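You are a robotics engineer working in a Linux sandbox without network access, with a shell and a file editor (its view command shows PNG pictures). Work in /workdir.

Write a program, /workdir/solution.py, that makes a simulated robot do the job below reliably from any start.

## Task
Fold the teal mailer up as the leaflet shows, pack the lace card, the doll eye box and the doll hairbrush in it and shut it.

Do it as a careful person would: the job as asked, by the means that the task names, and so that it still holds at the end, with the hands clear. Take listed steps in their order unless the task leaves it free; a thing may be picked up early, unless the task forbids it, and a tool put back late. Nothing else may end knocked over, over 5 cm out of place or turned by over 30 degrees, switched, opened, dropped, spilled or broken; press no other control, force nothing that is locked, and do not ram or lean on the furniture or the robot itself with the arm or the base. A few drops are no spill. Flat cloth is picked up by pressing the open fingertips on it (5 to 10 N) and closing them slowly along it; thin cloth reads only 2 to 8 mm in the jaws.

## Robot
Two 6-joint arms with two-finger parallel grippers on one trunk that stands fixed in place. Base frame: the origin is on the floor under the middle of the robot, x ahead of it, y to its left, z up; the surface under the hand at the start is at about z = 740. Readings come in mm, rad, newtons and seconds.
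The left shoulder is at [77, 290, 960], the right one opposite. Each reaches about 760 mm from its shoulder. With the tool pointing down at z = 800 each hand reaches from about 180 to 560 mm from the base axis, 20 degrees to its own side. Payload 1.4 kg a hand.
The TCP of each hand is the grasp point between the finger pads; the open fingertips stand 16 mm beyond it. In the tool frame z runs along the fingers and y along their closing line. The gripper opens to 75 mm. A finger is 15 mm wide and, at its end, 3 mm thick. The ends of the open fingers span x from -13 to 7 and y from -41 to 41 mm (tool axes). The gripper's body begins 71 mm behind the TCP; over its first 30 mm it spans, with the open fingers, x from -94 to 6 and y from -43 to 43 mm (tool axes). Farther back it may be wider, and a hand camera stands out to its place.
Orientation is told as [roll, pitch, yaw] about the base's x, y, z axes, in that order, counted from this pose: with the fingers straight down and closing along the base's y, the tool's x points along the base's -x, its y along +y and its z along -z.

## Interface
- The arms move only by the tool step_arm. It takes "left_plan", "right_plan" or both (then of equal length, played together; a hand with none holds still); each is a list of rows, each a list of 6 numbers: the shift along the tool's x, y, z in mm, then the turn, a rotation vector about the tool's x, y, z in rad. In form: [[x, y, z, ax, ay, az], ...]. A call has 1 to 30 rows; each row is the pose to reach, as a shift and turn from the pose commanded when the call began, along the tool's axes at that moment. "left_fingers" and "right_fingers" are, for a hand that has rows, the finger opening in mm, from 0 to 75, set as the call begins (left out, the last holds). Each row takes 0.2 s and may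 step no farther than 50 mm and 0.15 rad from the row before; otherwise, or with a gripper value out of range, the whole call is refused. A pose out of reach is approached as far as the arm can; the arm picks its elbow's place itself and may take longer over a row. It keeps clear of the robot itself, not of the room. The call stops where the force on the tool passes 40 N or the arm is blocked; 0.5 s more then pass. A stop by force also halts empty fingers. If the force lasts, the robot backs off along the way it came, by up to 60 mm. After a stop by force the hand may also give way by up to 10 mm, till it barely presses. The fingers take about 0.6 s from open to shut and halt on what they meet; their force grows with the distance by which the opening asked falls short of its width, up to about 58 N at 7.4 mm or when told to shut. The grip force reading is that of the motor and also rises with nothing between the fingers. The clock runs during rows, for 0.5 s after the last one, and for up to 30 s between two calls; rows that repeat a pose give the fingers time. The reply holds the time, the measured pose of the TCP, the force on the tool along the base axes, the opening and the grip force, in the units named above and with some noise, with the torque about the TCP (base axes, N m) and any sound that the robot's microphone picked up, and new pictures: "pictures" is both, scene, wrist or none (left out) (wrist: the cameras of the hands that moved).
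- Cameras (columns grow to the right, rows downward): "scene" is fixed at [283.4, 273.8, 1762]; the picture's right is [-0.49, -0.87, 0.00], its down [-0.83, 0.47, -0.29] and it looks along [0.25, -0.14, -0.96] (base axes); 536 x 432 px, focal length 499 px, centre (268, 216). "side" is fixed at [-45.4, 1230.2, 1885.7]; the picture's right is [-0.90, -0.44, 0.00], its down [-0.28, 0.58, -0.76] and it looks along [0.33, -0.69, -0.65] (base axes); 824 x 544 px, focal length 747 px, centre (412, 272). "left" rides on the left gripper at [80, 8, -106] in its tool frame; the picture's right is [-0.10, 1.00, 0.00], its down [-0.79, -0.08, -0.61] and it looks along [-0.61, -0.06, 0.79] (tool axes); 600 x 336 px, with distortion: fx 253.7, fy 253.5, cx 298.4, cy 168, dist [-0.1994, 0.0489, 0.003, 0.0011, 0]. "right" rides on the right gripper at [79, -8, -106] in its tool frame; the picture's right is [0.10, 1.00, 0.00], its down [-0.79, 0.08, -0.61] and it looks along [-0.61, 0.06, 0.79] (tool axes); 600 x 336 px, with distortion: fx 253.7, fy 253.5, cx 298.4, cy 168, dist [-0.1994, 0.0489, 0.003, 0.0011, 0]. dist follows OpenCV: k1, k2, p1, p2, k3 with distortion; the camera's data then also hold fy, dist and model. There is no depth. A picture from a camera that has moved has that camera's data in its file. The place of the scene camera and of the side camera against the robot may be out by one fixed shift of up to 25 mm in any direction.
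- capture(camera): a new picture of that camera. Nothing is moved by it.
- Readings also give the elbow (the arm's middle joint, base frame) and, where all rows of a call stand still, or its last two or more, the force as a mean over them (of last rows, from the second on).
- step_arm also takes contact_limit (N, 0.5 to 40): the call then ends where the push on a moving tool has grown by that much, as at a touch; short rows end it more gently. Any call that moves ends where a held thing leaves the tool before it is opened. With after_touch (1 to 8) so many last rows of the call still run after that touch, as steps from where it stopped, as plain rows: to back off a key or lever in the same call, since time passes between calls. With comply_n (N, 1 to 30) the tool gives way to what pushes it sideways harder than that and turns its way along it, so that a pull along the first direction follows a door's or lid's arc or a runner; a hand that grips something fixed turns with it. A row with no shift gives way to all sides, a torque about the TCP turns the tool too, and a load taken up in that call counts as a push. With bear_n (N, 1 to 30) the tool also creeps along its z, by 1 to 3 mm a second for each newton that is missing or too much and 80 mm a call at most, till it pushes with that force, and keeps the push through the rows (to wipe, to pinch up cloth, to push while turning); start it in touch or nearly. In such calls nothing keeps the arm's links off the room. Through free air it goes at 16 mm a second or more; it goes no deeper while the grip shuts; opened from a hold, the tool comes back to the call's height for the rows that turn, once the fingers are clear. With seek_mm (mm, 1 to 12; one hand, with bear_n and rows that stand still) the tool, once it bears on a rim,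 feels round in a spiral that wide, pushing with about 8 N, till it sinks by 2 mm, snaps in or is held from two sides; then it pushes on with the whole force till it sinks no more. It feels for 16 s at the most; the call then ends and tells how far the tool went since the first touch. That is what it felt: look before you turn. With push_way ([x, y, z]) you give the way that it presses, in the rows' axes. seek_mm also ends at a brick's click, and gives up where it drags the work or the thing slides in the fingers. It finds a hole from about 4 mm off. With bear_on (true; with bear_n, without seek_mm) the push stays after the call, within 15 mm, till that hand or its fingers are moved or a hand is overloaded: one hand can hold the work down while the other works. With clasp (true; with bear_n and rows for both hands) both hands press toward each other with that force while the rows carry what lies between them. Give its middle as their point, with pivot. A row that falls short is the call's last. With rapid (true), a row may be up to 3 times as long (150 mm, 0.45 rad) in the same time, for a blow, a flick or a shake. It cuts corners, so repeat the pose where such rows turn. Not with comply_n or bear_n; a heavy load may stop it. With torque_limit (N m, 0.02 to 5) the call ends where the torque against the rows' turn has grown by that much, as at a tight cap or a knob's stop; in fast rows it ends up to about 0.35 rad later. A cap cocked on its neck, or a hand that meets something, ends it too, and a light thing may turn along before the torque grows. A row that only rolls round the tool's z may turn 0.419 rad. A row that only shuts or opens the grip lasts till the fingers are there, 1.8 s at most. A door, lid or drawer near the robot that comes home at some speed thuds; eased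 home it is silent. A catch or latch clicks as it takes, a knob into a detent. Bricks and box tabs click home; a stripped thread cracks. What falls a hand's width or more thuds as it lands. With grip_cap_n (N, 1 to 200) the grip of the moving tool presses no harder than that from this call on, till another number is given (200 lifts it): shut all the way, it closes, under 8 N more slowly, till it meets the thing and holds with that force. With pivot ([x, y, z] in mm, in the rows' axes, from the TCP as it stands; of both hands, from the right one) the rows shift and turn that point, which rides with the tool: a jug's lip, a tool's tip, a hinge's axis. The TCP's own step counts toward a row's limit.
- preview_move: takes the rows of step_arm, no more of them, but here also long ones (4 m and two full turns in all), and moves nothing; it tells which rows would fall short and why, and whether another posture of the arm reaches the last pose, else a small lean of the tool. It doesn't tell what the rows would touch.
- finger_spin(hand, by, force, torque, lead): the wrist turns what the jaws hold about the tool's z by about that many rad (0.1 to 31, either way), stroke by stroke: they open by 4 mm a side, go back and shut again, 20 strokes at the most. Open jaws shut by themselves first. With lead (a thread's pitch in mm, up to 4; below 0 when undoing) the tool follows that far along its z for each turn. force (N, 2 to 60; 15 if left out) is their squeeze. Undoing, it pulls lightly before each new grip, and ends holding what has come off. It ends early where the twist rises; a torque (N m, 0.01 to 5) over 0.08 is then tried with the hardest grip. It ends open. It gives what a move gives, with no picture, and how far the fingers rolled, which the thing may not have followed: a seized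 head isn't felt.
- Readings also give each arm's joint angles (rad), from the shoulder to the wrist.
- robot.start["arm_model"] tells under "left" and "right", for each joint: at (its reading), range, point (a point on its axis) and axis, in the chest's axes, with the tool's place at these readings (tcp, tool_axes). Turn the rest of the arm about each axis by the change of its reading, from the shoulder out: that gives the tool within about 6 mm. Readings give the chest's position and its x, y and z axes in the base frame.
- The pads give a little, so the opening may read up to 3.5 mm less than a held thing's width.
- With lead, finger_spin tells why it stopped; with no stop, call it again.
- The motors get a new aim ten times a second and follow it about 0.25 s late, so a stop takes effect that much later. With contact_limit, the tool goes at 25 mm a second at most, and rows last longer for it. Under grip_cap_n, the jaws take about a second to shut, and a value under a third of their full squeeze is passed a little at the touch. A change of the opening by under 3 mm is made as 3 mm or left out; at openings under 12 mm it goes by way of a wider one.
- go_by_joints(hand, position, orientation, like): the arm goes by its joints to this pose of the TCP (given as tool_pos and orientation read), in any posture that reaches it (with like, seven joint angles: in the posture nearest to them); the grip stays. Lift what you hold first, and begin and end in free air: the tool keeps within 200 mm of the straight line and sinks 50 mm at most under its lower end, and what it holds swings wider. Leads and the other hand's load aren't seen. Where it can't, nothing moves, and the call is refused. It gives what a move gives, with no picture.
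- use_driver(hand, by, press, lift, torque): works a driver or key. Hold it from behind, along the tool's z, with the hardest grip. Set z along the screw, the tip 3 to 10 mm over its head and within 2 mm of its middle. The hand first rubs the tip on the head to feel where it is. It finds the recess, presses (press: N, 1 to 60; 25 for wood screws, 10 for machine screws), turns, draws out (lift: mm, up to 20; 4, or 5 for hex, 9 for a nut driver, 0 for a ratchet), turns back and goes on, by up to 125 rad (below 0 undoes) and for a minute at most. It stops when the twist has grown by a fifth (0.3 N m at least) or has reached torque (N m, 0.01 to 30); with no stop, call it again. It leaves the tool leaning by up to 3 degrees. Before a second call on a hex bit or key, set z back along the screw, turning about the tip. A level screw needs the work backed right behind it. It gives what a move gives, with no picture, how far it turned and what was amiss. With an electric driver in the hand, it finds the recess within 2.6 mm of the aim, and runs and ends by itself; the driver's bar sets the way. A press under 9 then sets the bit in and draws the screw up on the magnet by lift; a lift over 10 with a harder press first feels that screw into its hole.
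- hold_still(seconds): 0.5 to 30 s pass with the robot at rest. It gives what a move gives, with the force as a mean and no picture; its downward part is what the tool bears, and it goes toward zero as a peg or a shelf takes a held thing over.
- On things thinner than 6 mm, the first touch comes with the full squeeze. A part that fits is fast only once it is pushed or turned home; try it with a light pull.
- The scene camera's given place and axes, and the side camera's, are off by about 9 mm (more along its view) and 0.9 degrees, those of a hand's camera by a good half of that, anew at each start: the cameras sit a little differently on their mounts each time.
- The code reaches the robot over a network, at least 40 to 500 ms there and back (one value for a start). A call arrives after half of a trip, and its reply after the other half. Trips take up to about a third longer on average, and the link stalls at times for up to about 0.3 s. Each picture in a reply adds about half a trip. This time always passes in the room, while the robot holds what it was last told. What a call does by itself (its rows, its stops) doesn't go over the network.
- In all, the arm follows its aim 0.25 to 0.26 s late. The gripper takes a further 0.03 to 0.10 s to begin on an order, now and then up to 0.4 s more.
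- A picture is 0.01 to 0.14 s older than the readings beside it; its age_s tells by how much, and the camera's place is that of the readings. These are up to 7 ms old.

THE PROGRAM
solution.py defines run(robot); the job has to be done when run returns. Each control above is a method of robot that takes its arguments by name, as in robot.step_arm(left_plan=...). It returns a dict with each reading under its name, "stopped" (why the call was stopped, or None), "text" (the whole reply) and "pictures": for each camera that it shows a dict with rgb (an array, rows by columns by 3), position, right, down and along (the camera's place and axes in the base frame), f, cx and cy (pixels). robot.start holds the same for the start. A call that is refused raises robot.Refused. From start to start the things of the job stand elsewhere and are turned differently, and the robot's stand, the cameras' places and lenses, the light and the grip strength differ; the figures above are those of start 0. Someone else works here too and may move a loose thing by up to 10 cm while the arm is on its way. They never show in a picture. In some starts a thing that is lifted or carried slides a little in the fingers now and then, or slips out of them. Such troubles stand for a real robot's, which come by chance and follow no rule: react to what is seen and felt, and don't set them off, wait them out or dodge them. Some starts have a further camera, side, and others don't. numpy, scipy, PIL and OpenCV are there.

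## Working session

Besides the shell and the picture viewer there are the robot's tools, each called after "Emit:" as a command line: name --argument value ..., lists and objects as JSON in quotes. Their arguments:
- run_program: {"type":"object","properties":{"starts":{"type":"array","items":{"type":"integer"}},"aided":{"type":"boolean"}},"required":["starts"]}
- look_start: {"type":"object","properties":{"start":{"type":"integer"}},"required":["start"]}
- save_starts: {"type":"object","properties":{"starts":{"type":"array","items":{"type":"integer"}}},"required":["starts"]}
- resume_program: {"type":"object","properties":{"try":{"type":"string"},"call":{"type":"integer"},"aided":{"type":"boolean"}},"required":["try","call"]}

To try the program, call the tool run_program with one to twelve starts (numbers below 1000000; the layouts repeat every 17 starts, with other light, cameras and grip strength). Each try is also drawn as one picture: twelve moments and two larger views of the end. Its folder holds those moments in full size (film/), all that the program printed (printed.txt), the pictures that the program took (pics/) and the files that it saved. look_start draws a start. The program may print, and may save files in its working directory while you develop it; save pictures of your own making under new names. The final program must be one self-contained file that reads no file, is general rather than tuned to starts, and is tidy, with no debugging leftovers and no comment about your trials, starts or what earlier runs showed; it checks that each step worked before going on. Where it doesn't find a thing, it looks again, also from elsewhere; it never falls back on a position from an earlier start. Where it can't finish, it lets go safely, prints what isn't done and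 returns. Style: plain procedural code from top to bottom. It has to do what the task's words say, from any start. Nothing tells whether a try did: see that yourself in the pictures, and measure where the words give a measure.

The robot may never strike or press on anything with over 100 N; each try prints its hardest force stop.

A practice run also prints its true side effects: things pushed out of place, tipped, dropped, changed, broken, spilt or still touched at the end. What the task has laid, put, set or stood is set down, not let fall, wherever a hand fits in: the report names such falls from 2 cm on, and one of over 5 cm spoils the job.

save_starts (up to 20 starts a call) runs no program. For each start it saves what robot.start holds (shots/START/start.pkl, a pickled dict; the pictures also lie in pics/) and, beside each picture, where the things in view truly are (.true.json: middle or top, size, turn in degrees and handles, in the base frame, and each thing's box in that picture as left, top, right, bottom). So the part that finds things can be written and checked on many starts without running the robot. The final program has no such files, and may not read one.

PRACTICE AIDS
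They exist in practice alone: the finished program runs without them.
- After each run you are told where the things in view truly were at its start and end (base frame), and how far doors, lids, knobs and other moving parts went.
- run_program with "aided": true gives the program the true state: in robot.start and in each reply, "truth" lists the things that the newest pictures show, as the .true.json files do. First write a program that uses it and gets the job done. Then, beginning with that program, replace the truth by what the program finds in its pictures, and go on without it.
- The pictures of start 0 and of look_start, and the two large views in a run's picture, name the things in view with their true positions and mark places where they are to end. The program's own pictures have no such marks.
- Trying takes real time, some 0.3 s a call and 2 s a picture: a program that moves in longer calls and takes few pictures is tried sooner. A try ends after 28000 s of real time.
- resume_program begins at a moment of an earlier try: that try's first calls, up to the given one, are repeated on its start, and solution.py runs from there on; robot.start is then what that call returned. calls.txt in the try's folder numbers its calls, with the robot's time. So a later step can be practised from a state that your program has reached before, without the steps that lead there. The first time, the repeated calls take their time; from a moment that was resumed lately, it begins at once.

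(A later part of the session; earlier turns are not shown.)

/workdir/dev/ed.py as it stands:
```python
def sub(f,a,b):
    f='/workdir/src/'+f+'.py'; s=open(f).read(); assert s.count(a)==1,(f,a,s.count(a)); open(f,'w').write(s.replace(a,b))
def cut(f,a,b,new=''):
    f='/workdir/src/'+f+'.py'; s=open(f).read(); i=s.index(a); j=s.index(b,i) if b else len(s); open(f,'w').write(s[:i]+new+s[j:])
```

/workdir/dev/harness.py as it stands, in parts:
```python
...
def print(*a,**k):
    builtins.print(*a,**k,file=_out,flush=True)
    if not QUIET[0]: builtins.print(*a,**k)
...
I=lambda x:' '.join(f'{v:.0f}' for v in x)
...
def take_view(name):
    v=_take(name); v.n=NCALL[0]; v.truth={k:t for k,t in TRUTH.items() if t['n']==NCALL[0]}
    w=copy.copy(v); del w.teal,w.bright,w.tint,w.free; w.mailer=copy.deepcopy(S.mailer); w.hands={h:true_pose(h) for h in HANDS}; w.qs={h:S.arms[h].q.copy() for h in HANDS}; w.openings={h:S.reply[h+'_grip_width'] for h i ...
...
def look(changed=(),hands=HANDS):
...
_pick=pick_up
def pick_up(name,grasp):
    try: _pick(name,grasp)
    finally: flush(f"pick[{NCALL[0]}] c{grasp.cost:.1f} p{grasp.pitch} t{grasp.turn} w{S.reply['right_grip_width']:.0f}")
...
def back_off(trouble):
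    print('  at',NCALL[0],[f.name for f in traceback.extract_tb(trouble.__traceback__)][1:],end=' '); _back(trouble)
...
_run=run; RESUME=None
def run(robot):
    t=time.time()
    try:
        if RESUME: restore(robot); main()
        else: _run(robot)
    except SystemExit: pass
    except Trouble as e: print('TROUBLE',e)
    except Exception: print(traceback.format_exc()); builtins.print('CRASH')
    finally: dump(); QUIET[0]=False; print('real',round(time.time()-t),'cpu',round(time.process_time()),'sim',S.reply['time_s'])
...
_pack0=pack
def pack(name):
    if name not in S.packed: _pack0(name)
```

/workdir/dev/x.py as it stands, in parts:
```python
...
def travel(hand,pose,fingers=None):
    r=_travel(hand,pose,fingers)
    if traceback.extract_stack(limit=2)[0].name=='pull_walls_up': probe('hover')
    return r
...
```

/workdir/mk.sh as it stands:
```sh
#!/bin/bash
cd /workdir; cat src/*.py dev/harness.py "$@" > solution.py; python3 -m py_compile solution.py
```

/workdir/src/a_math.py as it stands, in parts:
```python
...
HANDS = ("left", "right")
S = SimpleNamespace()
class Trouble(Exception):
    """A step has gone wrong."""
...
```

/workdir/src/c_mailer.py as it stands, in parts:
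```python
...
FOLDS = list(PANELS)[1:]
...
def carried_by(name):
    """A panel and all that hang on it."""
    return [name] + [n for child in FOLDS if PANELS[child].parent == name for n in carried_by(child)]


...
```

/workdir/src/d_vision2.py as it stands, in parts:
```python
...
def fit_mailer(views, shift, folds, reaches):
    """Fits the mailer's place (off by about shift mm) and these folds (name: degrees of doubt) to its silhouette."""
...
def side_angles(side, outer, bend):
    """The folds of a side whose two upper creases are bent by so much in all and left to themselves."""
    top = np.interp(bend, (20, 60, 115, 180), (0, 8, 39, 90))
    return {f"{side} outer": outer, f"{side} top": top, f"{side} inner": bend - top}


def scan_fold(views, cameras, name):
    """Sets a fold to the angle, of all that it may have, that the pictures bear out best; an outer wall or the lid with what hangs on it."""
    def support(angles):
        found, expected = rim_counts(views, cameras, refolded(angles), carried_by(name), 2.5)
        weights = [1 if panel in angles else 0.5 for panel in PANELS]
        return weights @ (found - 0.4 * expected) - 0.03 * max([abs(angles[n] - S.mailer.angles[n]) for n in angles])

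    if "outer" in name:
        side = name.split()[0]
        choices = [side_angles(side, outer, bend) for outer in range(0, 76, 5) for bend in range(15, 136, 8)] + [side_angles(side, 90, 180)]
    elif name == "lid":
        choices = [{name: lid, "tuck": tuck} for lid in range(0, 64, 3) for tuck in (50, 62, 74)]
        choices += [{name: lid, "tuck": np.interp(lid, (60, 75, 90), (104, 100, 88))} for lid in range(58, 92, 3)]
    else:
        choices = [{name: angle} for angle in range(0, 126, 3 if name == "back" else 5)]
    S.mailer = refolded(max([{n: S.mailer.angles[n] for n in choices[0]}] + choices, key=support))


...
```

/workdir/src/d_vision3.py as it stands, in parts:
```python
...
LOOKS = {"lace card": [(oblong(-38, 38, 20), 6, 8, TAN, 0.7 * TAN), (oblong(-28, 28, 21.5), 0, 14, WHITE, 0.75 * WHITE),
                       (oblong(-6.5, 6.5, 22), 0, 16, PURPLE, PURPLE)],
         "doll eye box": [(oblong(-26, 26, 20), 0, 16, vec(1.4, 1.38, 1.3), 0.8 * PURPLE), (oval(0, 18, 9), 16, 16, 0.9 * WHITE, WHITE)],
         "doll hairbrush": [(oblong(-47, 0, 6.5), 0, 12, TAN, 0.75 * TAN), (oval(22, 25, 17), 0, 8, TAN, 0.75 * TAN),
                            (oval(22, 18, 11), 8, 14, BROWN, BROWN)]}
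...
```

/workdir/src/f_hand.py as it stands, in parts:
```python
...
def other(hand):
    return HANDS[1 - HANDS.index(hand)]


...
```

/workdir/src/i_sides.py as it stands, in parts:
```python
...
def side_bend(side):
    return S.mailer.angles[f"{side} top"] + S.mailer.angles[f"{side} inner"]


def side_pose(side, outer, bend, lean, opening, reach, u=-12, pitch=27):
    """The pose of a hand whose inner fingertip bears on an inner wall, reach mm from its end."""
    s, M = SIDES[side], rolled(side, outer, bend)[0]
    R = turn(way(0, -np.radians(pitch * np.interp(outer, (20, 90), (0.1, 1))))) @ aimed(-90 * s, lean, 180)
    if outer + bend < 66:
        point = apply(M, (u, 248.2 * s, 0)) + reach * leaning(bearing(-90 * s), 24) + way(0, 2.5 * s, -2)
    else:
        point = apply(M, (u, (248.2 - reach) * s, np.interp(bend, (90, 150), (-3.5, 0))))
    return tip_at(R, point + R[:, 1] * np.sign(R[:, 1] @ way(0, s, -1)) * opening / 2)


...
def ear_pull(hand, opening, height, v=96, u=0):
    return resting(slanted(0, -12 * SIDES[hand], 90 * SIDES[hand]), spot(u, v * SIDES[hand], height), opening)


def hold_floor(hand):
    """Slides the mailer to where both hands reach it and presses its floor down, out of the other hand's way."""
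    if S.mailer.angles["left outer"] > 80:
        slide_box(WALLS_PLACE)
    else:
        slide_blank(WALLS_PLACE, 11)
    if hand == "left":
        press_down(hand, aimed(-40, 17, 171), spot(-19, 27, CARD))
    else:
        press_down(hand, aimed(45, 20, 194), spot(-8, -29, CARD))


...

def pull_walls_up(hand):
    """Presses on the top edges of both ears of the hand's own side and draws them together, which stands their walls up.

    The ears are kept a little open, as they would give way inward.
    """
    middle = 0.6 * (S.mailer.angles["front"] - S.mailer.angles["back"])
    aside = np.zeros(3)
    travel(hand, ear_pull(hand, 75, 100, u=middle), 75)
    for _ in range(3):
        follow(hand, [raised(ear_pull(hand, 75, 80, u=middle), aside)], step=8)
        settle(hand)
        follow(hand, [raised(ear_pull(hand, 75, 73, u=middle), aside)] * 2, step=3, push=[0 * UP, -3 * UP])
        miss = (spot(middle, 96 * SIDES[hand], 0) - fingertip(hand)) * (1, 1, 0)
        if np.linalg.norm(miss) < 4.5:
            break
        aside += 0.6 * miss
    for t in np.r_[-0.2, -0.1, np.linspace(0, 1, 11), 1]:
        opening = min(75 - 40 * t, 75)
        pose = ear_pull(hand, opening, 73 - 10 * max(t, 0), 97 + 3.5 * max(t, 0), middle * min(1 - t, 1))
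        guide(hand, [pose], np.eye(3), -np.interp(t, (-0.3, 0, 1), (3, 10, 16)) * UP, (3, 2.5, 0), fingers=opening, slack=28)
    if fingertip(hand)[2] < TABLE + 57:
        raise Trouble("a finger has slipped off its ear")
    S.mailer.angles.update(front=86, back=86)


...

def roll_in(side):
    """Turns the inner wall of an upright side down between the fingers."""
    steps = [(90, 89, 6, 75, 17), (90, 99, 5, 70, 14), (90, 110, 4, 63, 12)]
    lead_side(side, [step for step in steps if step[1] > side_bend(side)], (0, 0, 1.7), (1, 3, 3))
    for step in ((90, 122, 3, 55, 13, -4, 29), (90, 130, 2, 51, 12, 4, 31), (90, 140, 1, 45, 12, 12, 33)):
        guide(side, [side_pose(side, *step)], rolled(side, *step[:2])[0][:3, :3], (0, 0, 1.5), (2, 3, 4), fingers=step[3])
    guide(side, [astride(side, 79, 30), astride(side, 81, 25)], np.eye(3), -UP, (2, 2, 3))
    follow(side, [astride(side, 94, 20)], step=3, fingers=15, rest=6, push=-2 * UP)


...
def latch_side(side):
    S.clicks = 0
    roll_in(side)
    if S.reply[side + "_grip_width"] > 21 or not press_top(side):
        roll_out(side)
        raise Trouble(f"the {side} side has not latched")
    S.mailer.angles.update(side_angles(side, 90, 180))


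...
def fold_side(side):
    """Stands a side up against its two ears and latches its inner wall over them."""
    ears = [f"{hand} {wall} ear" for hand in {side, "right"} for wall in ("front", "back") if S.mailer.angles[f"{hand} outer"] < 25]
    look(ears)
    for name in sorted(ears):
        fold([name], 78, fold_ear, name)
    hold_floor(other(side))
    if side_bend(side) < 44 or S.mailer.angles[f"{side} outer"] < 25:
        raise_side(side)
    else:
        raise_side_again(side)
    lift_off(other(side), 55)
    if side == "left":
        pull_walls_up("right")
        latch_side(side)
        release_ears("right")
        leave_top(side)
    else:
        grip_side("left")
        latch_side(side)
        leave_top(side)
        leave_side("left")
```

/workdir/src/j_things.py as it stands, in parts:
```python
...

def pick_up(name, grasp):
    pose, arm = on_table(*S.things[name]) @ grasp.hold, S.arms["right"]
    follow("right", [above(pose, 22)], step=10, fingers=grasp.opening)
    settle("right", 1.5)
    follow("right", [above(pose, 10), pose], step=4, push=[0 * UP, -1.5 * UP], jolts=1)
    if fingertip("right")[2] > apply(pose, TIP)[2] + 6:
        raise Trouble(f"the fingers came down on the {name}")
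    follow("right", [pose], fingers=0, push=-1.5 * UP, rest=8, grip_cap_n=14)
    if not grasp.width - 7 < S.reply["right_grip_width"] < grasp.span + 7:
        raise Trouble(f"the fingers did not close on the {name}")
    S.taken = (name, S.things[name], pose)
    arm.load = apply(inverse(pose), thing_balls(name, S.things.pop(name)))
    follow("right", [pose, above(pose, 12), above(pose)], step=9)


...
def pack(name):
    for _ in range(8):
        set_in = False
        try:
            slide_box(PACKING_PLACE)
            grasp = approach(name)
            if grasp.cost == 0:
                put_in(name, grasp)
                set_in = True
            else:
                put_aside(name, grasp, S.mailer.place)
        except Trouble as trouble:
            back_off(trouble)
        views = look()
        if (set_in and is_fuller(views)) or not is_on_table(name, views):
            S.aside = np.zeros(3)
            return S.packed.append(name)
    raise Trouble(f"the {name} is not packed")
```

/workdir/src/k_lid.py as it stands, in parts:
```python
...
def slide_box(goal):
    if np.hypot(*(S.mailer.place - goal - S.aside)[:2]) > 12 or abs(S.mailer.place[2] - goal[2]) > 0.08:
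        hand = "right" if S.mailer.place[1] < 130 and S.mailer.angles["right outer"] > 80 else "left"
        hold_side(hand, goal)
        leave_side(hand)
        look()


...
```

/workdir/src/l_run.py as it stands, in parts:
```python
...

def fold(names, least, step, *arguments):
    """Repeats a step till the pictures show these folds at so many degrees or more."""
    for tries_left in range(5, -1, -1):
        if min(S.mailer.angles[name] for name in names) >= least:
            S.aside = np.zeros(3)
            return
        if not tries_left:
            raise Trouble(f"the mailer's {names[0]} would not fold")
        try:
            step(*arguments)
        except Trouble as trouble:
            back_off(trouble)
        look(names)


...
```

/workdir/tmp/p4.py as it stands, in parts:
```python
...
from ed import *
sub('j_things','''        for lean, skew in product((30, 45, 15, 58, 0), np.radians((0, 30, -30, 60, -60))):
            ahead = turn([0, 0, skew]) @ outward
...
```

View /workdir/tmp/a.png

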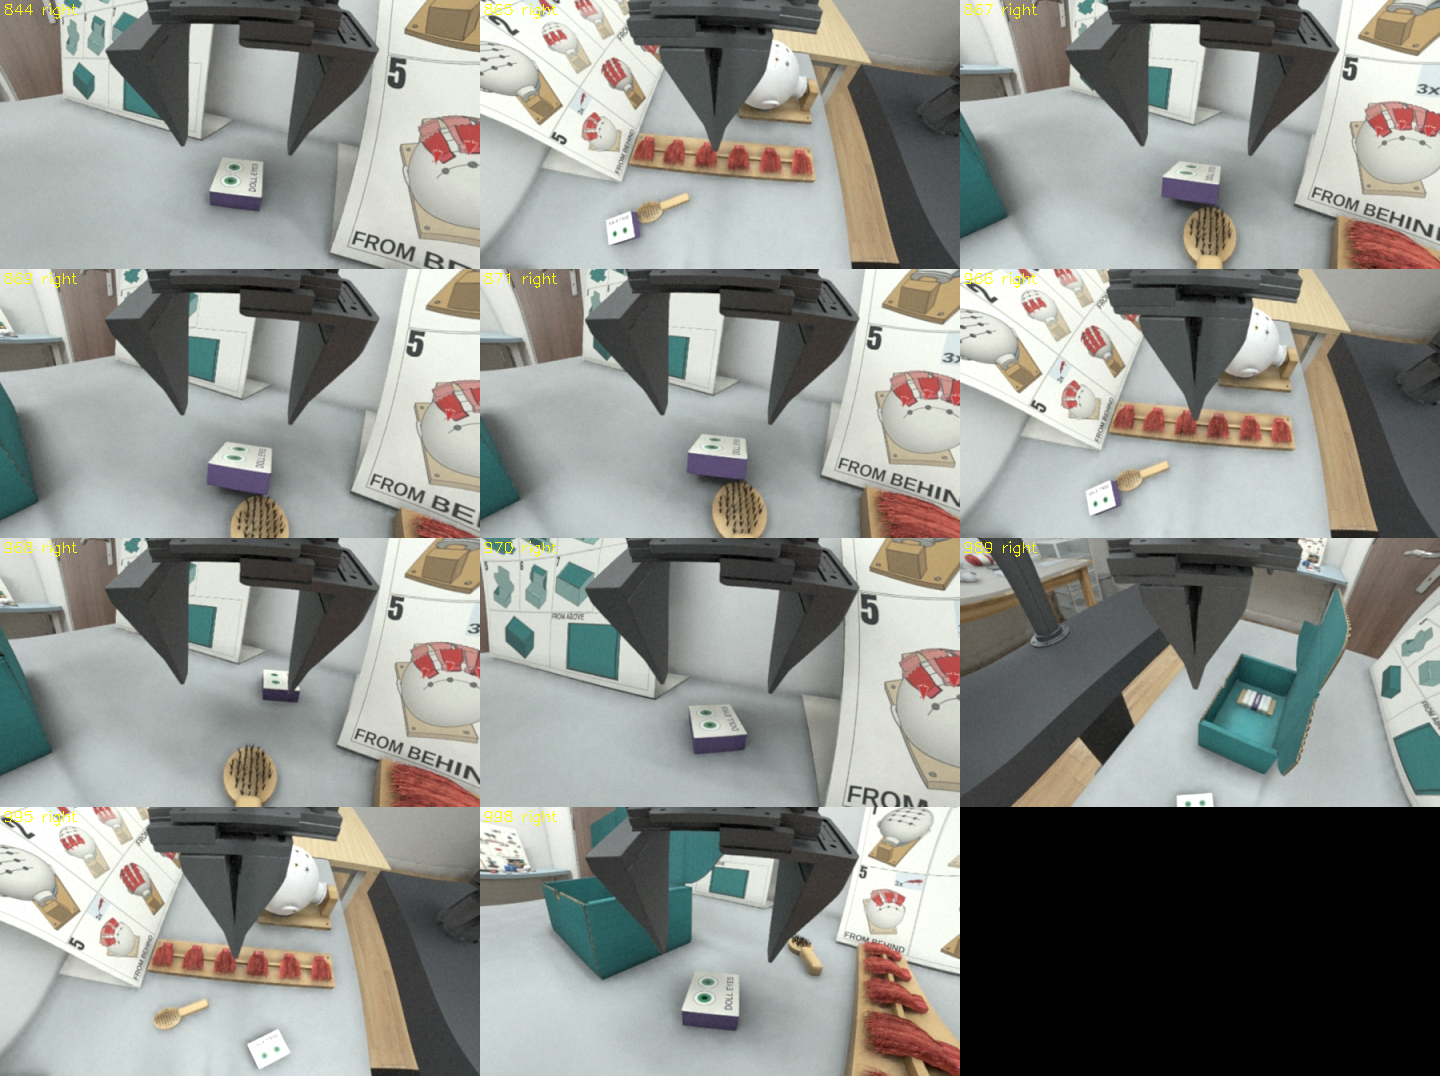

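```bash
cd /workdir && cat src/b_arm.py | sed -n 95,267p; cat src/f_hand.py
```

```text
def motor_angles(hand, goal, near):
    """The motor angles, backlash aside, that bring the TCP to a true pose, and how far they miss it."""
    arm = S.arms[hand]
    seed = np.clip(near, *arm.usable.T) + arm.errors[:6]
    q, miss = solve_joints(arm, inverse(base_pose(arm, arm.errors, S.stand)) @ goal, seed)
    q = q - arm.errors[:6] - arm.errors[6:12] * weight_torques(arm, q)
    return q, miss + 200 * np.abs(q - np.clip(q, *arm.usable.T)).sum()


# ---------------------------------------------------------------- moving

def call(name, **arguments):
    """Runs a control of the robot and keeps its readings."""
    try:
        reply = getattr(S.robot, name)(**arguments)
    except S.robot.Refused as refusal:
        raise Trouble(f"{name} was refused: {refusal}") from None
    if "left_tool_pos" in reply:
        S.reply = reply
        S.clicks += reply["text"].count("click")
        for hand, arm in S.arms.items():
            arm.q = solve_joints(arm, read_pose(reply, hand), vec(reply[hand + "_joint angles"])[JOINTS])[0]
            arm.way = np.clip((arm.aim - arm.q) / (0.5 * FRICTION), -1, 1)
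    return reply


def part_way(A, B, share):
    return frame(turn(share * rotvec_of(B[:3, :3] @ A[:3, :3].T)) @ A[:3, :3], A[:3, 3] + share * (B[:3, 3] - A[:3, 3]))


def between(A, B, step, angle=0.1):
    """Even poses from A (left out) to B."""
    twist = twist_of(inverse(A) @ B)
    n = int(max(1, np.ceil(np.linalg.norm(twist[:3]) / step), np.ceil(np.linalg.norm(twist[3:]) / angle)))
    return [part_way(A, B, i / n) for i in range(1, n + 1)]


def lose_command(*hands):
    """Notes that the robot has changed the commanded poses; they are near the measured ones."""
    for hand in hands:
        arm = S.arms[hand]
        arm.commanded, arm.aim, arm.lost = read_pose(S.reply, hand), arm.q.copy(), True


def send(aims, fingers=None, jolts=0, **options):
    """Plays lists of motor aims, one list a hand, in as many calls as they need.

    Card that comes free between the fingers ends a call; unless a thing is being carried, the rest is then played on.
    So it is, more gently, after as many stops by force as jolts are expected.
    """
    rows, S.working = {hand: [] for hand in aims}, next(iter(aims))
    for i in range(max(len(a) for a in aims.values())):
        legs = {hand: (rows[hand][-1] if i else (S.arms[hand].commanded, None), a[min(i, len(a) - 1)]) for hand, a in aims.items()}
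        legs = {hand: (last[0], forward(S.arms[hand], aim)[0], aim) for hand, (last, aim) in legs.items()}
        n = max(len(between(A, B, 48, 0.145)) for A, B, _ in legs.values())
        for hand, (A, B, aim) in legs.items():
            rows[hand] += [(part_way(A, B, k / n), aim) for k in range(1, n + 1)]
    for first in range(0, len(next(iter(rows.values()))), 30):
        arguments = dict(options)
        for hand in aims:
            arm, part = S.arms[hand], rows[hand][first:first + 30]
            arguments[hand + "_plan"] = [twist_of(inverse(arm.commanded) @ pose).tolist() for pose, _ in part]
            arm.commanded, arm.aim = part[-1][0], solve_joints(arm, *part[-1])[0]
            if fingers and fingers.get(hand) is not None:
                arguments[hand + "_fingers"] = arm.opening = float(fingers[hand])
        reply = call("step_arm", **arguments)
        if reply["stopped"]:
            done = first + int((re.findall(r"row (\d+)", reply["stopped"]) or [1])[0]) - 1
            rest = {hand: [aim for _, aim in rows[hand][done:]] for hand in aims}
            rest.update({hand: list(np.linspace(arm.q, arm.aim, 5)[1:]) for hand, arm in S.arms.items() if hand not in aims})
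            lose_command(*HANDS)
            if "left the tool" in reply["stopped"] and not any(len(arm.load) for arm in S.arms.values()):
                return send(rest, fingers, jolts, **options)
            if "force on the tool" in reply["stopped"] and jolts:
                rest.update({hand: [aim + (S.arms[hand].q - aim) / 4 for aim in rest[hand]] for hand in aims})
                return send(rest, fingers, jolts - 1, **options)
            raise Trouble(reply["stopped"])
        for hand in aims:
            if f"{hand} hand out of reach" in reply["text"]:
                lose_command(hand)
                S.caution += 8
                raise Trouble(f"the {hand} arm was held back")
    return reply


def out_of_reach(hand, pose):
    """The trouble of a pose out of reach; for the next try the mailer is to lie a little nearer or farther."""
    away = (pose[:3, 3] - S.arms[hand].points[0]) * (1, 1, 0)
    S.aside = np.clip(S.aside + 7 * unit(away) * np.sign(360 - np.linalg.norm(away)), -15, 15)
    return Trouble(f"the {hand} hand cannot reach {pose[:3, 3].round()}")


def aims_along(hand, path, pushes):
    """Motor aims that lead the TCP through true poses in spite of friction and backlash, exerting these forces."""
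    arm = S.arms[hand]
    lash = arm.errors[12:18]
    before, way, aims = arm.q - lash * arm.way, arm.way.copy(), []
    for pose, force in zip(path, pushes):
        q, miss = motor_angles(hand, pose, before)
        if miss > 3:
            raise out_of_reach(hand, pose)
        way = np.clip(way + (q - before) / 0.0012, -1, 1)
        M, axes, points = forward(arm, q)
        levers = np.cross(axes, apply(M, arm.contact) - points)
        lead = levers @ force / 1000 / STIFFNESS
        lead *= MOST_LEAD / max(MOST_LEAD, np.linalg.norm(lead @ levers))
        aims.append(np.clip(q + way * (FRICTION + lash) + lead, *arm.usable.T))
        before = q
    arm.goal, arm.push = path[-1], pushes[-1]
    return aims


def rows_to(hand, poses, step, push):
    """Poses and forces, row by row, of straight lines through poses; push (N) is one force for all or one for each."""
    arm, path, pushes = S.arms[hand], [], []
    last, last_force = arm.goal, arm.push
    for pose, force in zip(poses, np.broadcast_to(np.zeros(3) if push is None else push, (len(poses), 3))):
        leg = between(last, pose, step, min(0.13, 0.03 + step / 200))
        leg += [pose] * (int(np.linalg.norm(force - last_force) / 2) - len(leg))
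        path += leg
        pushes += list(np.linspace(last_force, force, len(leg) + 1)[1:])
        last, last_force = pose, force
    return path, pushes


def follow(hand, poses, step=20, fingers=None, push=None, rest=1, **options):
    """Moves in straight lines through true poses, step mm to a row."""
    path, pushes = rows_to(hand, poses, step, push)
    return send({hand: aims_along(hand, path + path[-1:] * rest, pushes + pushes[-1:] * rest)}, {hand: fingers}, **options)


def settle(hand, within=0.8):
    """Works off what is left between the hand and its goal in free air."""
    arm = S.arms[hand]
    for _ in range(4):
        if np.linalg.norm(true_pose(hand)[:3, 3] - arm.goal[:3, 3]) < within:
            break
        short = motor_angles(hand, arm.goal, arm.q)[0] - (arm.q - arm.errors[12:18] * arm.way)
        pushing = np.sign(short) * (arm.aim - arm.q) > 0.5 * FRICTION
        aim = np.where(pushing, arm.aim + short, arm.q + short + 0.85 * np.sign(short) * FRICTION)
        send({hand: [np.where(abs(short) > 0.001, aim, arm.aim)] * 2})


def jump(hand, pose):
    """Goes to a true pose by the joints, which also makes the commanded pose known."""
    arm = S.arms[hand]
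    arm.aim = motor_angles(hand, pose, arm.q)[0]
    target = forward(arm, arm.aim)[0]
    angles = Rotation.from_matrix(target[:3, :3] @ DOWN).as_euler("xyz")
    call("go_by_joints", hand=hand, position=target[:3, 3].tolist(), orientation=angles.tolist(), like=np.insert(arm.aim, 2, 0).tolist())
    arm.commanded, arm.goal, arm.lost = target, pose, False


def fingertip(hand):
    return apply(true_pose(hand), TIP)


def guide(hand, poses, axes, pushes, most, step=8, fingers=None, slack=24):
    """Leads the fingertips through poses against a load, pushing harder where they trail, by slack mm at most.

    The pushes expected and the most that is added to them (N) are given along each pose's own axes.
    """
    arm, count = S.arms[hand], len(poses)
    for pose, R, push in zip(poses, np.broadcast_to(axes, (count, 3, 3)), np.broadcast_to(pushes, (count, 3))):
        follow(hand, [pose], step=step, fingers=fingers, push=R @ (push + arm.extra), rest=0)
        lag = apply(pose, TIP) - fingertip(hand)
        if np.linalg.norm(lag) > slack:
            raise Trouble(f"the {hand} fingers are held up")
        M, joints, points = forward(arm, arm.q)
        levers = np.cross(joints, apply(M, TIP) - points)
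        give = levers.T @ (levers / STIFFNESS[:, None]) / 1000
        more = 0.7 * np.linalg.solve(give + 1.5 * np.eye(3), lag)
        arm.extra = np.clip(arm.extra + R.T @ more, -vec(most), most)
# ---------------------------------------------------------------- keeping clear

def make_hand_balls():
    """Balls that fill the hand (tool frame): middle, radius and the sign with which each follows the opening."""
    balls = []
    for z, back, thick in ((14, -7.5, 3.3), (6, -10, 4), (-4, -17, 5), (-15, -27, 7), (-28, -39, 11), (-44, -55, 19), (-62, -90, 20)):
        for x in np.linspace(back + thick / 2, 8 - thick / 2, 2 + int((8 - back) / max(thick, 9))):
            balls += [(x, s * thick / 2, z, thick / 2, s) for s in (-1, 1)]
    balls += [(x, y, -86, 16, 0) for x in np.linspace(-80, -8, 4) for y in np.linspace(-31, 31, 4)]
    balls += [(-44, 0, z, 32, 0) for z in (-115, -140, -166)] + [(-82, 0, -112, 16, 0)]
    balls += [(x, 0, z, 8, 0) for x, z in ((0, -120), (20, -119), (40, -118), (60, -117))] + [(88, 0, -113, 22, 0)]
    return vec(balls)


HAND_BALLS = make_hand_balls()
THING_BALL = 10.0
PLATFORM = (vec(-300, -430, 815), vec(150, 430, 892), 0)


def make_panel_sides():
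    """For each panel, the lines (normal, distance) around it."""
    sides = np.zeros((len(PANELS), 8, 3))
    for number, panel in enumerate(PANELS.values()):
        hull = cv2.convexHull(panel.outline.astype(np.float32))[:, 0].astype(float)
        normals = unit(np.roll(hull, -1, 0) - hull)[:, ::-1] * (1, -1)
        sides[number] = np.c_[normals, (normals * hull).sum(1)][np.arange(8) % len(hull)]
    return sides


PANEL_SIDES = make_panel_sides()


def arm_balls(hand, q, opening):
    """The middles and radii of balls that fill a hand and its arm at these motor angles."""
    arm = S.arms[hand]
    M, axes, points = forward(arm, link_angles(arm.errors, q, 0, weight_torques(arm, q)))
    middles = apply(M, np.vstack([HAND_BALLS[:, :3] + np.outer(HAND_BALLS[:, 4], (0, opening / 2, 0)), arm.load]))
    along = unit(points[3] - points[2])
    over = np.cross(along, axes[2])
    bend = points[2] + 60 * (0.97 * over + 0.24 * along) * np.sign(np.dot(over, points[2] - points[1]) + 1e-9)
    links = [(points[4] + 25 * SIDES[hand] * axes[4], 38), (points[3], 38), ((points[3] + points[4]) / 2, 36), (points[2], 50)]
    links += [(bend + t * (points[3] - bend), 36) for t in np.linspace(0, 0.8, 5)]
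    links += [(points[1] + t * (points[2] - points[1]), 45) for t in (0.3, 0.55, 0.8)]
    middles = np.vstack([middles, [p for p, _ in links]])
    return apply(base_pose(arm, arm.errors, S.stand), middles), np.r_[HAND_BALLS[:, 3], [THING_BALL] * len(arm.load), [r for _, r in links]]


def panel_gaps(poses, middles, radii):
    """The gap between each panel and each ball."""
    local = np.einsum("pji,pnj->pni", poses[:, :3, :3], middles - poses[:, None, :3, 3])
    beside = (np.einsum("pki,pni->pnk", PANEL_SIDES[..., :2], local[..., :2]) - PANEL_SIDES[:, None, :, 2]).max(2)
    return np.hypot(np.maximum(beside, 0), np.maximum(abs(local[..., 2] - CARD / 2) - CARD / 2, 0)) - radii


def box_gaps(box, middles, radii):
    """The gap between each ball and a box (low corner, high corner, thickness of a rounded skin)."""
    return np.linalg.norm(middles - np.clip(middles, box[0], box[1]), axis=1) - box[2] - radii


def guarded_balls(hand, aim):
    """Balls along an arm's commanded pose, as large as the robot keeps clear of its other arm."""
    M, _, points = forward(S.arms[hand], aim)
    middles = np.vstack([np.linspace(points[2], points[3], 7), np.linspace(points[3], points[4], 3)[1:],
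                         np.linspace(points[5], apply(M, [-44, 0, -70]), 3)])
    return middles, np.r_[[66] * 7, [48] * 5]


def balls_gap(a, b):
    return (cdist(a[0], b[0]) - a[1][:, None] - b[1]).min()


def other(hand):
    return HANDS[1 - HANDS.index(hand)]


def thing_balls(name, place):
    """The middles of balls that fill a thing where it lies."""
    half = vec(SIZES[name]) / 2 - THING_BALL + 1
    return apply(on_table(*place), [(u, v, 8) for u in np.linspace(-half[0], half[0], 5) for v in (-half[1], half[1])])


def things_gap(middles, radii, but=None):
    gaps = [(cdist(thing_balls(name, place), middles) - radii).min() for name, place in S.things.items() if name != but]
    return min(gaps, default=np.inf) - THING_BALL


def surroundings(hand, target=None):
    """A function that tells how much room a hand and its arm have at given motor angles and opening.

    With a thing as their target, the fingers may touch that and the table.
    """
    poses, mate = vec(list(panel_poses(S.mailer).values())), S.arms[other(hand)]
    mate_balls, mate_guard = arm_balls(other(hand), mate.q, mate.opening), guarded_balls(other(hand), mate.aim)
    first = (HAND_BALLS[:, 2] > -35).sum() if target else 0

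    def room(q, opening):
        middles, radii = arm_balls(hand, q, opening)
        gaps = [(middles[:, 2] - TABLE - radii)[first:].min(), panel_gaps(poses, middles, radii).min(), things_gap(middles, radii, target),
                balls_gap((middles, radii), mate_balls) - 10, balls_gap(guarded_balls(hand, q), mate_guard) + 10,
                box_gaps(PLATFORM, middles[:-3], radii[:-3]).min() - 21]
        return min(gaps + [box_gaps(box, middles, radii).min() for box in S.obstacles])
    return room


def joint_line(a, b):
    count = int(np.ceil(max(abs(b - a) / vec(0.07, 0.07, 0.08, 0.12, 0.12, 0.14)))) + 1
    return list(np.linspace(a, b, count + 1)[1:])


def posture(hand, pose):
    """The motor angles for a true pose, or None where it is out of reach."""
    arm = S.arms[hand]
    wrist = apply(pose, [-44, 0, -166]) - arm.points[0]
    if np.hypot(*wrist[:2]) > 610:
        return None
    heading = arm.axes[0, 2] * np.arctan2(wrist[1], wrist[0])
    for seed in (arm.q, *[vec(heading, 0.5, 1.6, 0.6, 1.57, roll) for roll in (0, 1.5, -1.5)]):
        q, miss = motor_angles(hand, pose, seed)
        if miss < 1:
            return q
    return None


def find_way(hand, ends, opening, margin):
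    """Motor angles on a way between two ends (motor angles, pose) that keeps a margin from everything, or None."""
    room, random, stops = surroundings(hand), np.random.default_rng(S.caution), [q for q, _ in ends]
    slack = [(q, room(q, opening)) for q in stops]

    def link(a, b):
        clear = all(room(q, opening) > min([margin] + [gap - 2 + margin * abs(q - e).max() for e, gap in slack]) for q in joint_line(a, b))
        return clear * (1e-3 + np.linalg.norm(b - a))

    links = vec([[0, link(*stops)], [0, 0]])
    for attempt in range(70):
        lengths, previous = dijkstra(links, directed=False, indices=0, return_predecessors=True)
        if np.isfinite(lengths[1]):
            aims, at = [], 1
            while at:
                aims, at = joint_line(stops[previous[at]], stops[at]) + aims, previous[at]
            return aims
        q, pose = ends[attempt % 2]
        stop = motor_angles(hand, raised(pose, random.normal(0, 40, 3) + (UP - pose[:3, 2]) * random.uniform(0, 120)), q)[0]
        if attempt % 5 == 4:
            stop = stop + (motor_angles(hand, PARKED[hand], stops[0])[0] - stop) * random.uniform(0.3, 1, 6)
        stop = np.clip(stop, *(S.arms[hand].usable + (0.15, -0.15)).T)
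        if room(stop, opening) > margin:
            links = np.pad(links, (0, 1))
            for i in {0, 1, *np.argsort([np.linalg.norm(s - stop) for s in stops])[:6].tolist()}:
                links[i, -1] = link(stops[i], stop)
            stops.append(stop)
    return None


def travel(hand, pose, fingers=None):
    """Takes a hand through free air to a true pose, by a detour where the direct way is too tight.

    The other hand makes way if it is idle. Fingers open or close only half way there, so that they catch nothing they have just left.
    """
    arm, end = S.arms[hand], posture(hand, pose)
    if end is None:
        raise out_of_reach(hand, pose)
    mate = other(hand)
    guard = guarded_balls(mate, S.arms[mate].aim)
    in_way = min(balls_gap(guarded_balls(hand, q), guard) for q in np.linspace(arm.q, end, 6)[1:]) < 35 + S.caution
    if in_way and fingertip(mate)[2] > TABLE + 200 and not len(S.arms[mate].load) and pose is not PARKED[hand]:
        travel(mate, PARKED[mate])
    for margin in sorted({22 + S.caution, 22, 15, 9}, reverse=True):
        aims = find_way(hand, [(arm.q, true_pose(hand)), (end, pose)], max(fingers or 0, arm.opening), margin)
        if aims:
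            aims += [end + np.sign(end - ([arm.q] + aims)[-2]) * (FRICTION + arm.errors[12:18])] * 2
            arm.goal, arm.push, arm.extra = pose, np.zeros(3), np.zeros(3)
            if fingers is not None and abs(fingers - arm.opening) > 10 and fingertip(hand)[2] < TABLE + 200:
                send({hand: aims[:len(aims) // 2]})
                aims = aims[len(aims) // 2:]
            return send({hand: aims}, {hand: fingers})
    raise Trouble(f"the {hand} hand finds no free way to {pose[:3, 3].round()}")


# ---------------------------------------------------------------- placing the fingertips

def attitude(pointing, camera_side):
    """The tool's axes for fingers that point one way, with the hand's camera (tool x) toward another."""
    z = unit(pointing)
    x = unit(camera_side - z * np.dot(camera_side, z))
    return vec([x, np.cross(z, x), z]).T


def leaning(way, degrees):
    """Pointing down, and by so many degrees along a level way."""
    return unit(way) * np.sin(np.radians(degrees)) - UP * np.cos(np.radians(degrees))


def tip_at(R, point, tip=TIP):
    return frame(R, vec(point) - R @ tip)
```

```bash
cd /workdir && python3 - <<'E'
import sys; sys.path.insert(0,'dev')
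from ed import *
# lenient put aside
sub('j_things','''def pick_up(name, grasp):
    pose''','''def pick_up(name, grasp, doubt):
    """Grips a thing and lifts it, if it is as wide as expected to within so many mm."""
    pose''')
sub('j_things','''    if not grasp.width - 7 < S.reply["right_grip_width"] < grasp.span + 7:''','''    if not max(grasp.width - doubt, 6) < S.reply["right_grip_width"] < grasp.span + doubt:''')
sub('j_things','''    pick_up(name, grasp)
    put_on_table''','''    pick_up(name, grasp, 21)
    put_on_table''')
sub('j_things','''    pick_up(name, grasp)
    u, v''','''    pick_up(name, grasp, 7)
    u, v''')
sub('j_things','''def pack(name):
    for _ in range(8):''','''def pack(name):
    """Puts a thing in the mailer; by way of an open place where it is hard to grip as it lies, or after two failures."""
    for tries in range(11):''')
sub('j_things','if grasp.cost == 0:\n                put_in','if grasp.cost == 0 and tries % 3 < 2:\n                put_in')
# latched criterion
sub('d_vision2','''for bend in range(15, 136, 8)] + [side_angles(side, 90, 180)]''','''for bend in range(15, 136, 8)]
        choices.append(side_angles(side, 90, 180 if S.clicks else 138))''')
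sub('d_vision2','''an outer wall or the lid with what hangs on it."""''','''an outer wall or the lid with what hangs on it.

    An upright side is taken to be latched only where its tabs have been heard to click.
    """''')
sub('i_sides','''def side_pose(side''','''def is_latched(side):
    return S.mailer.angles[f"{side} outer"] > 80 and side_bend(side) > 160


def side_pose(side''')
sub('i_sides','''    if S.mailer.angles["left outer"] > 80:''','''    if is_latched("left"):''')
sub('k_lid','''S.mailer.angles["right outer"] > 80''','''is_latched("right")''')
sub('i_sides','''    S.clicks = 0
    roll_in(side)''','''    roll_in(side)''')
sub('i_sides','''over them."""
    ears =''','''over them."""
    S.clicks = 0
    ears =''')
sub('i_sides','fold([name], 78, fold_ear, name)','fold(name, 78, fold_ear, name)')
cut('l_run','def fold(names','def run(robot)','''def fold(name, least, step, *arguments):
    """Repeats a step till the pictures show a fold at so many degrees or more; a side has to be latched as well."""
    for tries_left in range(5, -1, -1):
        if S.mailer.angles[name] >= least and ("outer" not in name or is_latched(name.split()[0])):
            S.aside = np.zeros(3)
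            return
        if not tries_left:
            raise Trouble(f"the mailer's {name} would not fold")
        try:
            step(*arguments)
        except Trouble as trouble:
            back_off(trouble)
        look([name])


def do_job():
    for name in ("front", "left inner", "left wing"):
        fold(name, 11, crease, name)
    fold("back", 35, lift_back_wall)
    fold("back", 72, bend_back_wall)
    fold("right inner", 11, crease, "right inner")
    fold("front", 73, fold_front_wall)
    fold("back", 68, bend_back_wall)
    for name in ("right front ear", "right back ear", "left front ear", "left back ear"):
        fold(name, 72, fold_ear, name)
    for side in HANDS:
        fold(f"{side} outer", 80, fold_side, side)
    for name in LOOKS:
        pack(name)
    for side in HANDS:
        fold(f"{side} wing", 82, fold_wing, side)
    fold("tuck", 50, bend_tuck)
    fold("lid", 83, shut_lid)


''')
# refit at hover
sub('i_sides','''def pull_walls_up(hand):''','''def check_place(hand):
    """Reads the mailer's place and walls anew from over the hand's ears, while the other hand holds its side up."""
    held = {name: S.mailer.angles[name] for name in FOLDS if name.startswith(other(hand)) and name.split()[1] in ("outer", "top", "inner")}
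    loose = ["front", "back", f"{hand} front ear", f"{hand} back ear", *held]
    fit_mailer([take_view(hand), take_view("scene")], 5, dict.fromkeys(loose, 5), (22, 14, 8, 4, 3))
    S.mailer.angles.update(held)


def pull_walls_up(hand):''')
sub('i_sides','''    middle = 0.6 * (S.mailer.angles["front"] - S.mailer.angles["back"])
    aside = np.zeros(3)
    travel(hand, ear_pull(hand, 75, 100, u=middle), 75)
''','''    travel(hand, ear_pull(hand, 75, 100), 75)
    check_place(hand)
    middle, aside = 0.6 * (S.mailer.angles["front"] - S.mailer.angles["back"]), np.zeros(3)
''')
E
sed -i 's/^def pick_up(name,grasp):/def pick_up(name,grasp,doubt):/; s/try: _pick(name,grasp)/try: _pick(name,grasp,doubt)/' dev/harness.py
cat >> dev/harness.py <<'E'
_check=check_place
def check_place(hand):
    p0=S.mailer.place.copy(); K=['front','back','right front ear','right back ear']; a0=[S.mailer.angles[k] for k in K]; _check(hand); p=S.mailer.place; m=TRUTH.get('teal mailer')
    print('  chk shift',I(p[:2]-p0[:2]),'%.1f'%np.degrees(p[2]-p0[2]),'|',I(a0),'->',I([S.mailer.angles[k] for k in K]),*(['true',I([TRUTH[k]['now'] for k in K]),'off',I(p[:2]-m['centre'][:2])] if m else []))
E
cat src/c_mailer.py | sed -n 1,100p
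```

```text
# ---------------------------------------------------------------- the mailer's model
# The mailer's frame lies on the table under the middle of its floor: u runs to the lid, v to the left.

CARD = 2.8
HALF_DEPTH, HALF_WIDTH, WALL = 61.5, 98.0, 73.0
SIDES = {"left": 1, "right": -1}


def make_panels():
    """Each panel as it lies in the flat blank: its parent, a point on its crease, its way from there, its outline."""
    def both(half):
        return half + [(u, -v) for u, v in half[::-1]]

    ear = [(62.8, 94.5), (131.7, 94.5), (129.5, 127), (115.8, 151.5), (68, 151.5), (63.5, 149)]
    rows = [("floor", None, (0, 0), (1, 0), both([(-61.5, 98), (61.5, 98)])),
            ("front", "floor", (-61.5, 0), (-1, 0), both([(-61.5, 94.5), (-133.8, 94.5), (-133.8, 11), (-127, 8), (-123, 2)])),
            ("back", "floor", (61.5, 0), (1, 0), both([(61.5, 94.5), (134.5, 94.5)])),
            ("lid", "back", (134.5, 0), (1, 0), both([(134.5, 87), (253, 87)])),
            ("tuck", "lid", (253, 0), (1, 0), both([(253, 81.8), (300.4, 81.6), (312.5, 76.1), (318.8, 64.2)]))]
    sided = [("front ear", "front", 94.5, [(-u, v) for u, v in ear]), ("back ear", "back", 94.5, ear),
             ("wing", "lid", 87, [(135.5, 87), (246, 87), (223.7, 149.9), (186.8, 149.9), (169.8, 138.1), (153.1, 123.1), (142, 107.4)]),
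             ("outer", "floor", 98, [(-62.3, 98), (62.3, 98), (62.3, 171), (-62.3, 171)]),
             ("top", "{} outer", 171, [(-58.5, 171), (58.5, 171), (58.2, 178), (-58.2, 178)]),
             ("inner", "{} top", 178, [(-58.2, 178), (58.2, 178), (55.2, 248.2), (-55.2, 248.2)])]
    for side, s in SIDES.items():
        rows += [(f"{side} {name}", parent.format(side), (0, s * crease), (0, s), [(u, s * v) for u, v in outline])
                 for name, parent, crease, outline in sided]
    panels = {}
    for name, parent, crease, way, outline in rows:
        outline = vec(outline)
        if cv2.contourArea(outline.astype(np.float32), True) < 0:
            outline = outline[::-1]
        panels[name] = SimpleNamespace(parent=parent, crease=vec(*crease, CARD / 2), axis=np.cross([*way, 0], UP), outline=outline)
    return panels


PANELS = make_panels()
FOLDS = list(PANELS)[1:]


def make_mailer(x, y, yaw):
    return SimpleNamespace(place=vec(x, y, yaw), angles=dict.fromkeys(FOLDS, 0.0))


def panel_poses(mailer):
    """For each panel, the pose that takes its points in the flat blank to the world. Angles are in degrees."""
    poses = {"floor": on_table(*mailer.place)}
    for name in FOLDS:
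        panel = PANELS[name]
        R = turn(panel.axis * np.radians(mailer.angles[name]))
        poses[name] = poses[panel.parent] @ frame(R, panel.crease - R @ panel.crease)
    return poses


def inside(outline, points):
    a, b = outline, np.roll(outline, -1, 0)
    x, y = points[:, :1], points[:, 1:2]
    crossing = (a[:, 1] > y) != (b[:, 1] > y)
    return (crossing & (x < a[:, 0] + (y - a[:, 1]) * (b[:, 0] - a[:, 0]) / (b[:, 1] - a[:, 1] + 1e-12))).sum(1) % 2 == 1


def make_rims():
    """Points along the panels' outlines: (panel's number, place, outward normal, whether the card is cut there)."""
    rows = []
    for number, panel in enumerate(PANELS.values()):
        for a, b in zip(panel.outline, np.roll(panel.outline, -1, 0)):
            length, (du, dv) = np.linalg.norm(b - a), unit(b - a)
            if length > 10:
                rows += [(number, *(a + (b - a) * t / length), 0, dv, -du, 0) for t in np.linspace(3, length - 3, int(length / 5))]
    rows = vec(rows)
    joined = sum(inside(panel.outline, rows[:, 1:3] + 0.3 * rows[:, 4:6]) for panel in PANELS.values())
    return rows[:, 0].astype(int), rows[:, 1:4], rows[:, 4:7], joined == 0


RIM_PANEL, RIM_POINT, RIM_NORMAL, RIM_CUT = make_rims()


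def carried_by(name):
    """A panel and all that hang on it."""
    return [name] + [n for child in FOLDS if PANELS[child].parent == name for n in carried_by(child)]


def refolded(angles, mailer=None):
    mailer = mailer or S.mailer
    return SimpleNamespace(place=mailer.place, angles={**mailer.angles, **angles})


def ray_hits(poses, eye, points):
    """For rays from the eye through the points: the share of the way at which each meets each panel (else inf)."""
    shares = np.full((len(points), len(PANELS)), np.inf)
    for number, (name, panel) in enumerate(PANELS.items()):
        back = inverse(poses[name])
        e, p = apply(back, eye), apply(back, points)
        face = CARD if e[2] > CARD / 2 else 0.0
        share = (e[2] - face) / (e[2] - p[:, 2] + 1e-12)
        hit = (share > 0) & inside(panel.outline, e + share[:, None] * (p - e))
        shares[hit, number] = share[hit]
    return shares
```

```bash
cd /workdir && python3 - <<'E'
import sys; sys.path.insert(0,'dev')
from ed import *
sub('i_sides','''for name in FOLDS if name.startswith(other(hand)) and name.split()[1] in ("outer", "top", "inner")}''','''for name in carried_by(f"{other(hand)} outer")}''')
sub('i_sides','dict.fromkeys(loose, 5)','dict.fromkeys(loose, 6)')
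E
cat > dev/x.py <<'E'
RESUME=('113_start152',650); QUIET[0]=False
STOP[0]=lambda: is_latched('left')
E
./mk.sh dev/x.py
```

```text
(no output)
```

Emit:
resume_program --try "runs/113_start152" --call 650 --aided true

```text
start 152: the program ran to its end; ended at 1259 s after 77 calls; force stops 0; side effects: none; picture: runs/116_start152/film.png
truly, at the start (base frame, mm): teal mailer middle [369.0, 112.0, 741.0], turned -122.0 degrees; lace card middle [321.0, -270.0, 748.0], turned 26.0 degrees; teal mailer inside top [372.0, 110.0, 743.0], turned -122.0 degrees; doll eye box middle [355.0, -187.0, 748.0], turned -105.0 degrees; doll hairbrush middle [542.0, -216.0, 748.0], turned -110.0 degrees; teal mailer right front ear middle [222.0, 58.0, 741.0], turned to -0.0 degrees (shut 90.0, open 0.0); teal mailer front wall middle [285.0, 163.0, 741.0], turned to 0.0 degrees (shut 90.0, open 0.0); teal mailer right outer wall middle [298.0, -3.0, 741.0], turned to -0.0 degrees (shut 90.0, open 0.0); pinned hair strip middle [341.0, -358.0, 756.0], turned -180.0 degrees; teal mailer right wall top middle [277.0, -37.0, 741.0], turned to 0.0 degrees (shut 90.0, open 0.0); pinned hair strip middle [397.0, -358.0, 756.0], turned -180.0 degrees; pinned hair strip middle [285.0, -358.0, 756.0], turned 180.0 degrees; teal mailer right inner wall middle [256.0, -70.0, 741.0], turned to 0.0 degrees (shut 90.0, open 0.0); teal mailer right back ear middle [387.0, -43.0, 741.0], turned to 0.0 degrees (shut 90.0, open 0.0); teal mailer right lid wing middle [474.0, -87.0, 741.0], turned to 0.0 degrees (shut 90.0, open 0.0); pinned hair strip middle [453.0, -358.0, 756.0], turned -180.0 degrees
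truly, at the end (base frame, mm): teal mailer middle [395.0, 110.0, 741.0], turned -93.0 degrees; lace card middle [321.0, -270.0, 748.0], turned 26.0 degrees; teal mailer inside top [399.0, 110.0, 743.0], turned -93.0 degrees; doll eye box middle [432.0, -257.0, 748.0], turned -173.0 degrees; doll hairbrush middle [542.0, -216.0, 748.0], turned -110.0 degrees; teal mailer right lid wing middle [457.0, -7.0, 874.0], turned to 0.1 degrees (shut 90.0, open 0.0); teal mailer left lid wing middle [457.0, 219.0, 875.0], turned to 23.1 degrees (shut 90.0, open 0.0); teal mailer left wall top middle [400.0, 205.0, 815.0], turned to 89.7 degrees (shut 90.0, open 0.0); teal mailer tuck flap middle [469.0, 107.0, 967.0], turned to -1.5 degrees (shut 90.0, open 0.0); teal mailer right front ear middle [358.0, 15.0, 776.0], turned to 86.4 degrees (shut 90.0, open 0.0); teal mailer left front ear middle [366.0, 206.0, 776.0], turned to 89.6 degrees (shut 90.0, open 0.0); teal mailer left outer wall middle [400.0, 208.0, 778.0], turned to 89.6 degrees (shut 90.0, open 0.0); teal mailer lid middle [463.0, 107.0, 874.0], turned to -1.4 degrees (shut 90.0, open 0.0); teal mailer left inner wall middle [400.0, 201.0, 779.0], turned to 89.8 degrees (shut 90.0, open 0.0); teal mailer right back ear middle [426.0, 13.0, 778.0], turned to 89.4 degrees (shut 90.0, open 0.0); teal mailer left back ear middle [435.0, 203.0, 778.0], turned to 89.5 degrees (shut 90.0, open 0.0)
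truly, parts that move: teal mailer right front ear turns from 90 (shut) to 0 (open) degrees: -0 at the start, -0 to 97 on the way, 86.4 at the end; teal mailer front wall turns from 90 (shut) to 0 (open) degrees: 0 at the start, 0 to 91 on the way, 90.5 at the end; teal mailer right outer wall turns from 90 (shut) to 0 (open) degrees: -0 at the start, -0 to 0.5 on the way, 0.2 at the end; teal mailer right wall top turns from 90 (shut) to 0 (open) degrees: 0 at the start, -0.1 to 0 on the way, -0.1 at the end; teal mailer right inner wall turns from 90 (shut) to 0 (open) degrees: 0 at the start, 0 to 18.2 on the way, 18.2 at the end; teal mailer right back ear turns from 90 (shut) to 0 (open) degrees: 0 at the start, 0 to 108.9 on the way, 89.4 at the end; teal mailer right lid wing turns from 90 (shut) to 0 (open) degrees: 0 at the start, 0 to 0.1 on the way, 0.1 at the end; teal mailer left lid wing turns from 90 (shut) to 0 (open) degrees: 20.9 at the start, 20.9 to 23.1 on the way, 23.1 at the end
fold_side t1144 (397 119 -0) off 5 3 1 s91 front=79 back=80 LFear=89/81 LBear=85/77 Lwing=21/21 Louter=42/41 Ltop=40/32 Linner=69/75 RFear=81/83 RBear=93/90 Rinner=20 ck 657
  chk shift -1 -8 0.1 | 79 80 81 93 -> 77 77 82 89 true 76 77 83 89 off 5 3
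  SOUND 706 heard: click, click
fold t1254 (400 112 -3) off 5 2 0 s95 front=92/90 back=88/88 LBear=84/90 Louter=91/90 Ltop=91/90 Linner=91/90 raise_~3 pull_w~3 roll_i~8 releas~6 ck 727
real 76 cpu 5 sim 1258.5
```

```bash
cd /workdir && cat > dev/x.py <<'E'
RESUME=('112_start142',861); QUIET[0]=False
def main(): pack('doll eye box')
E
./mk.sh dev/x.py
```

```text
(no output)
```

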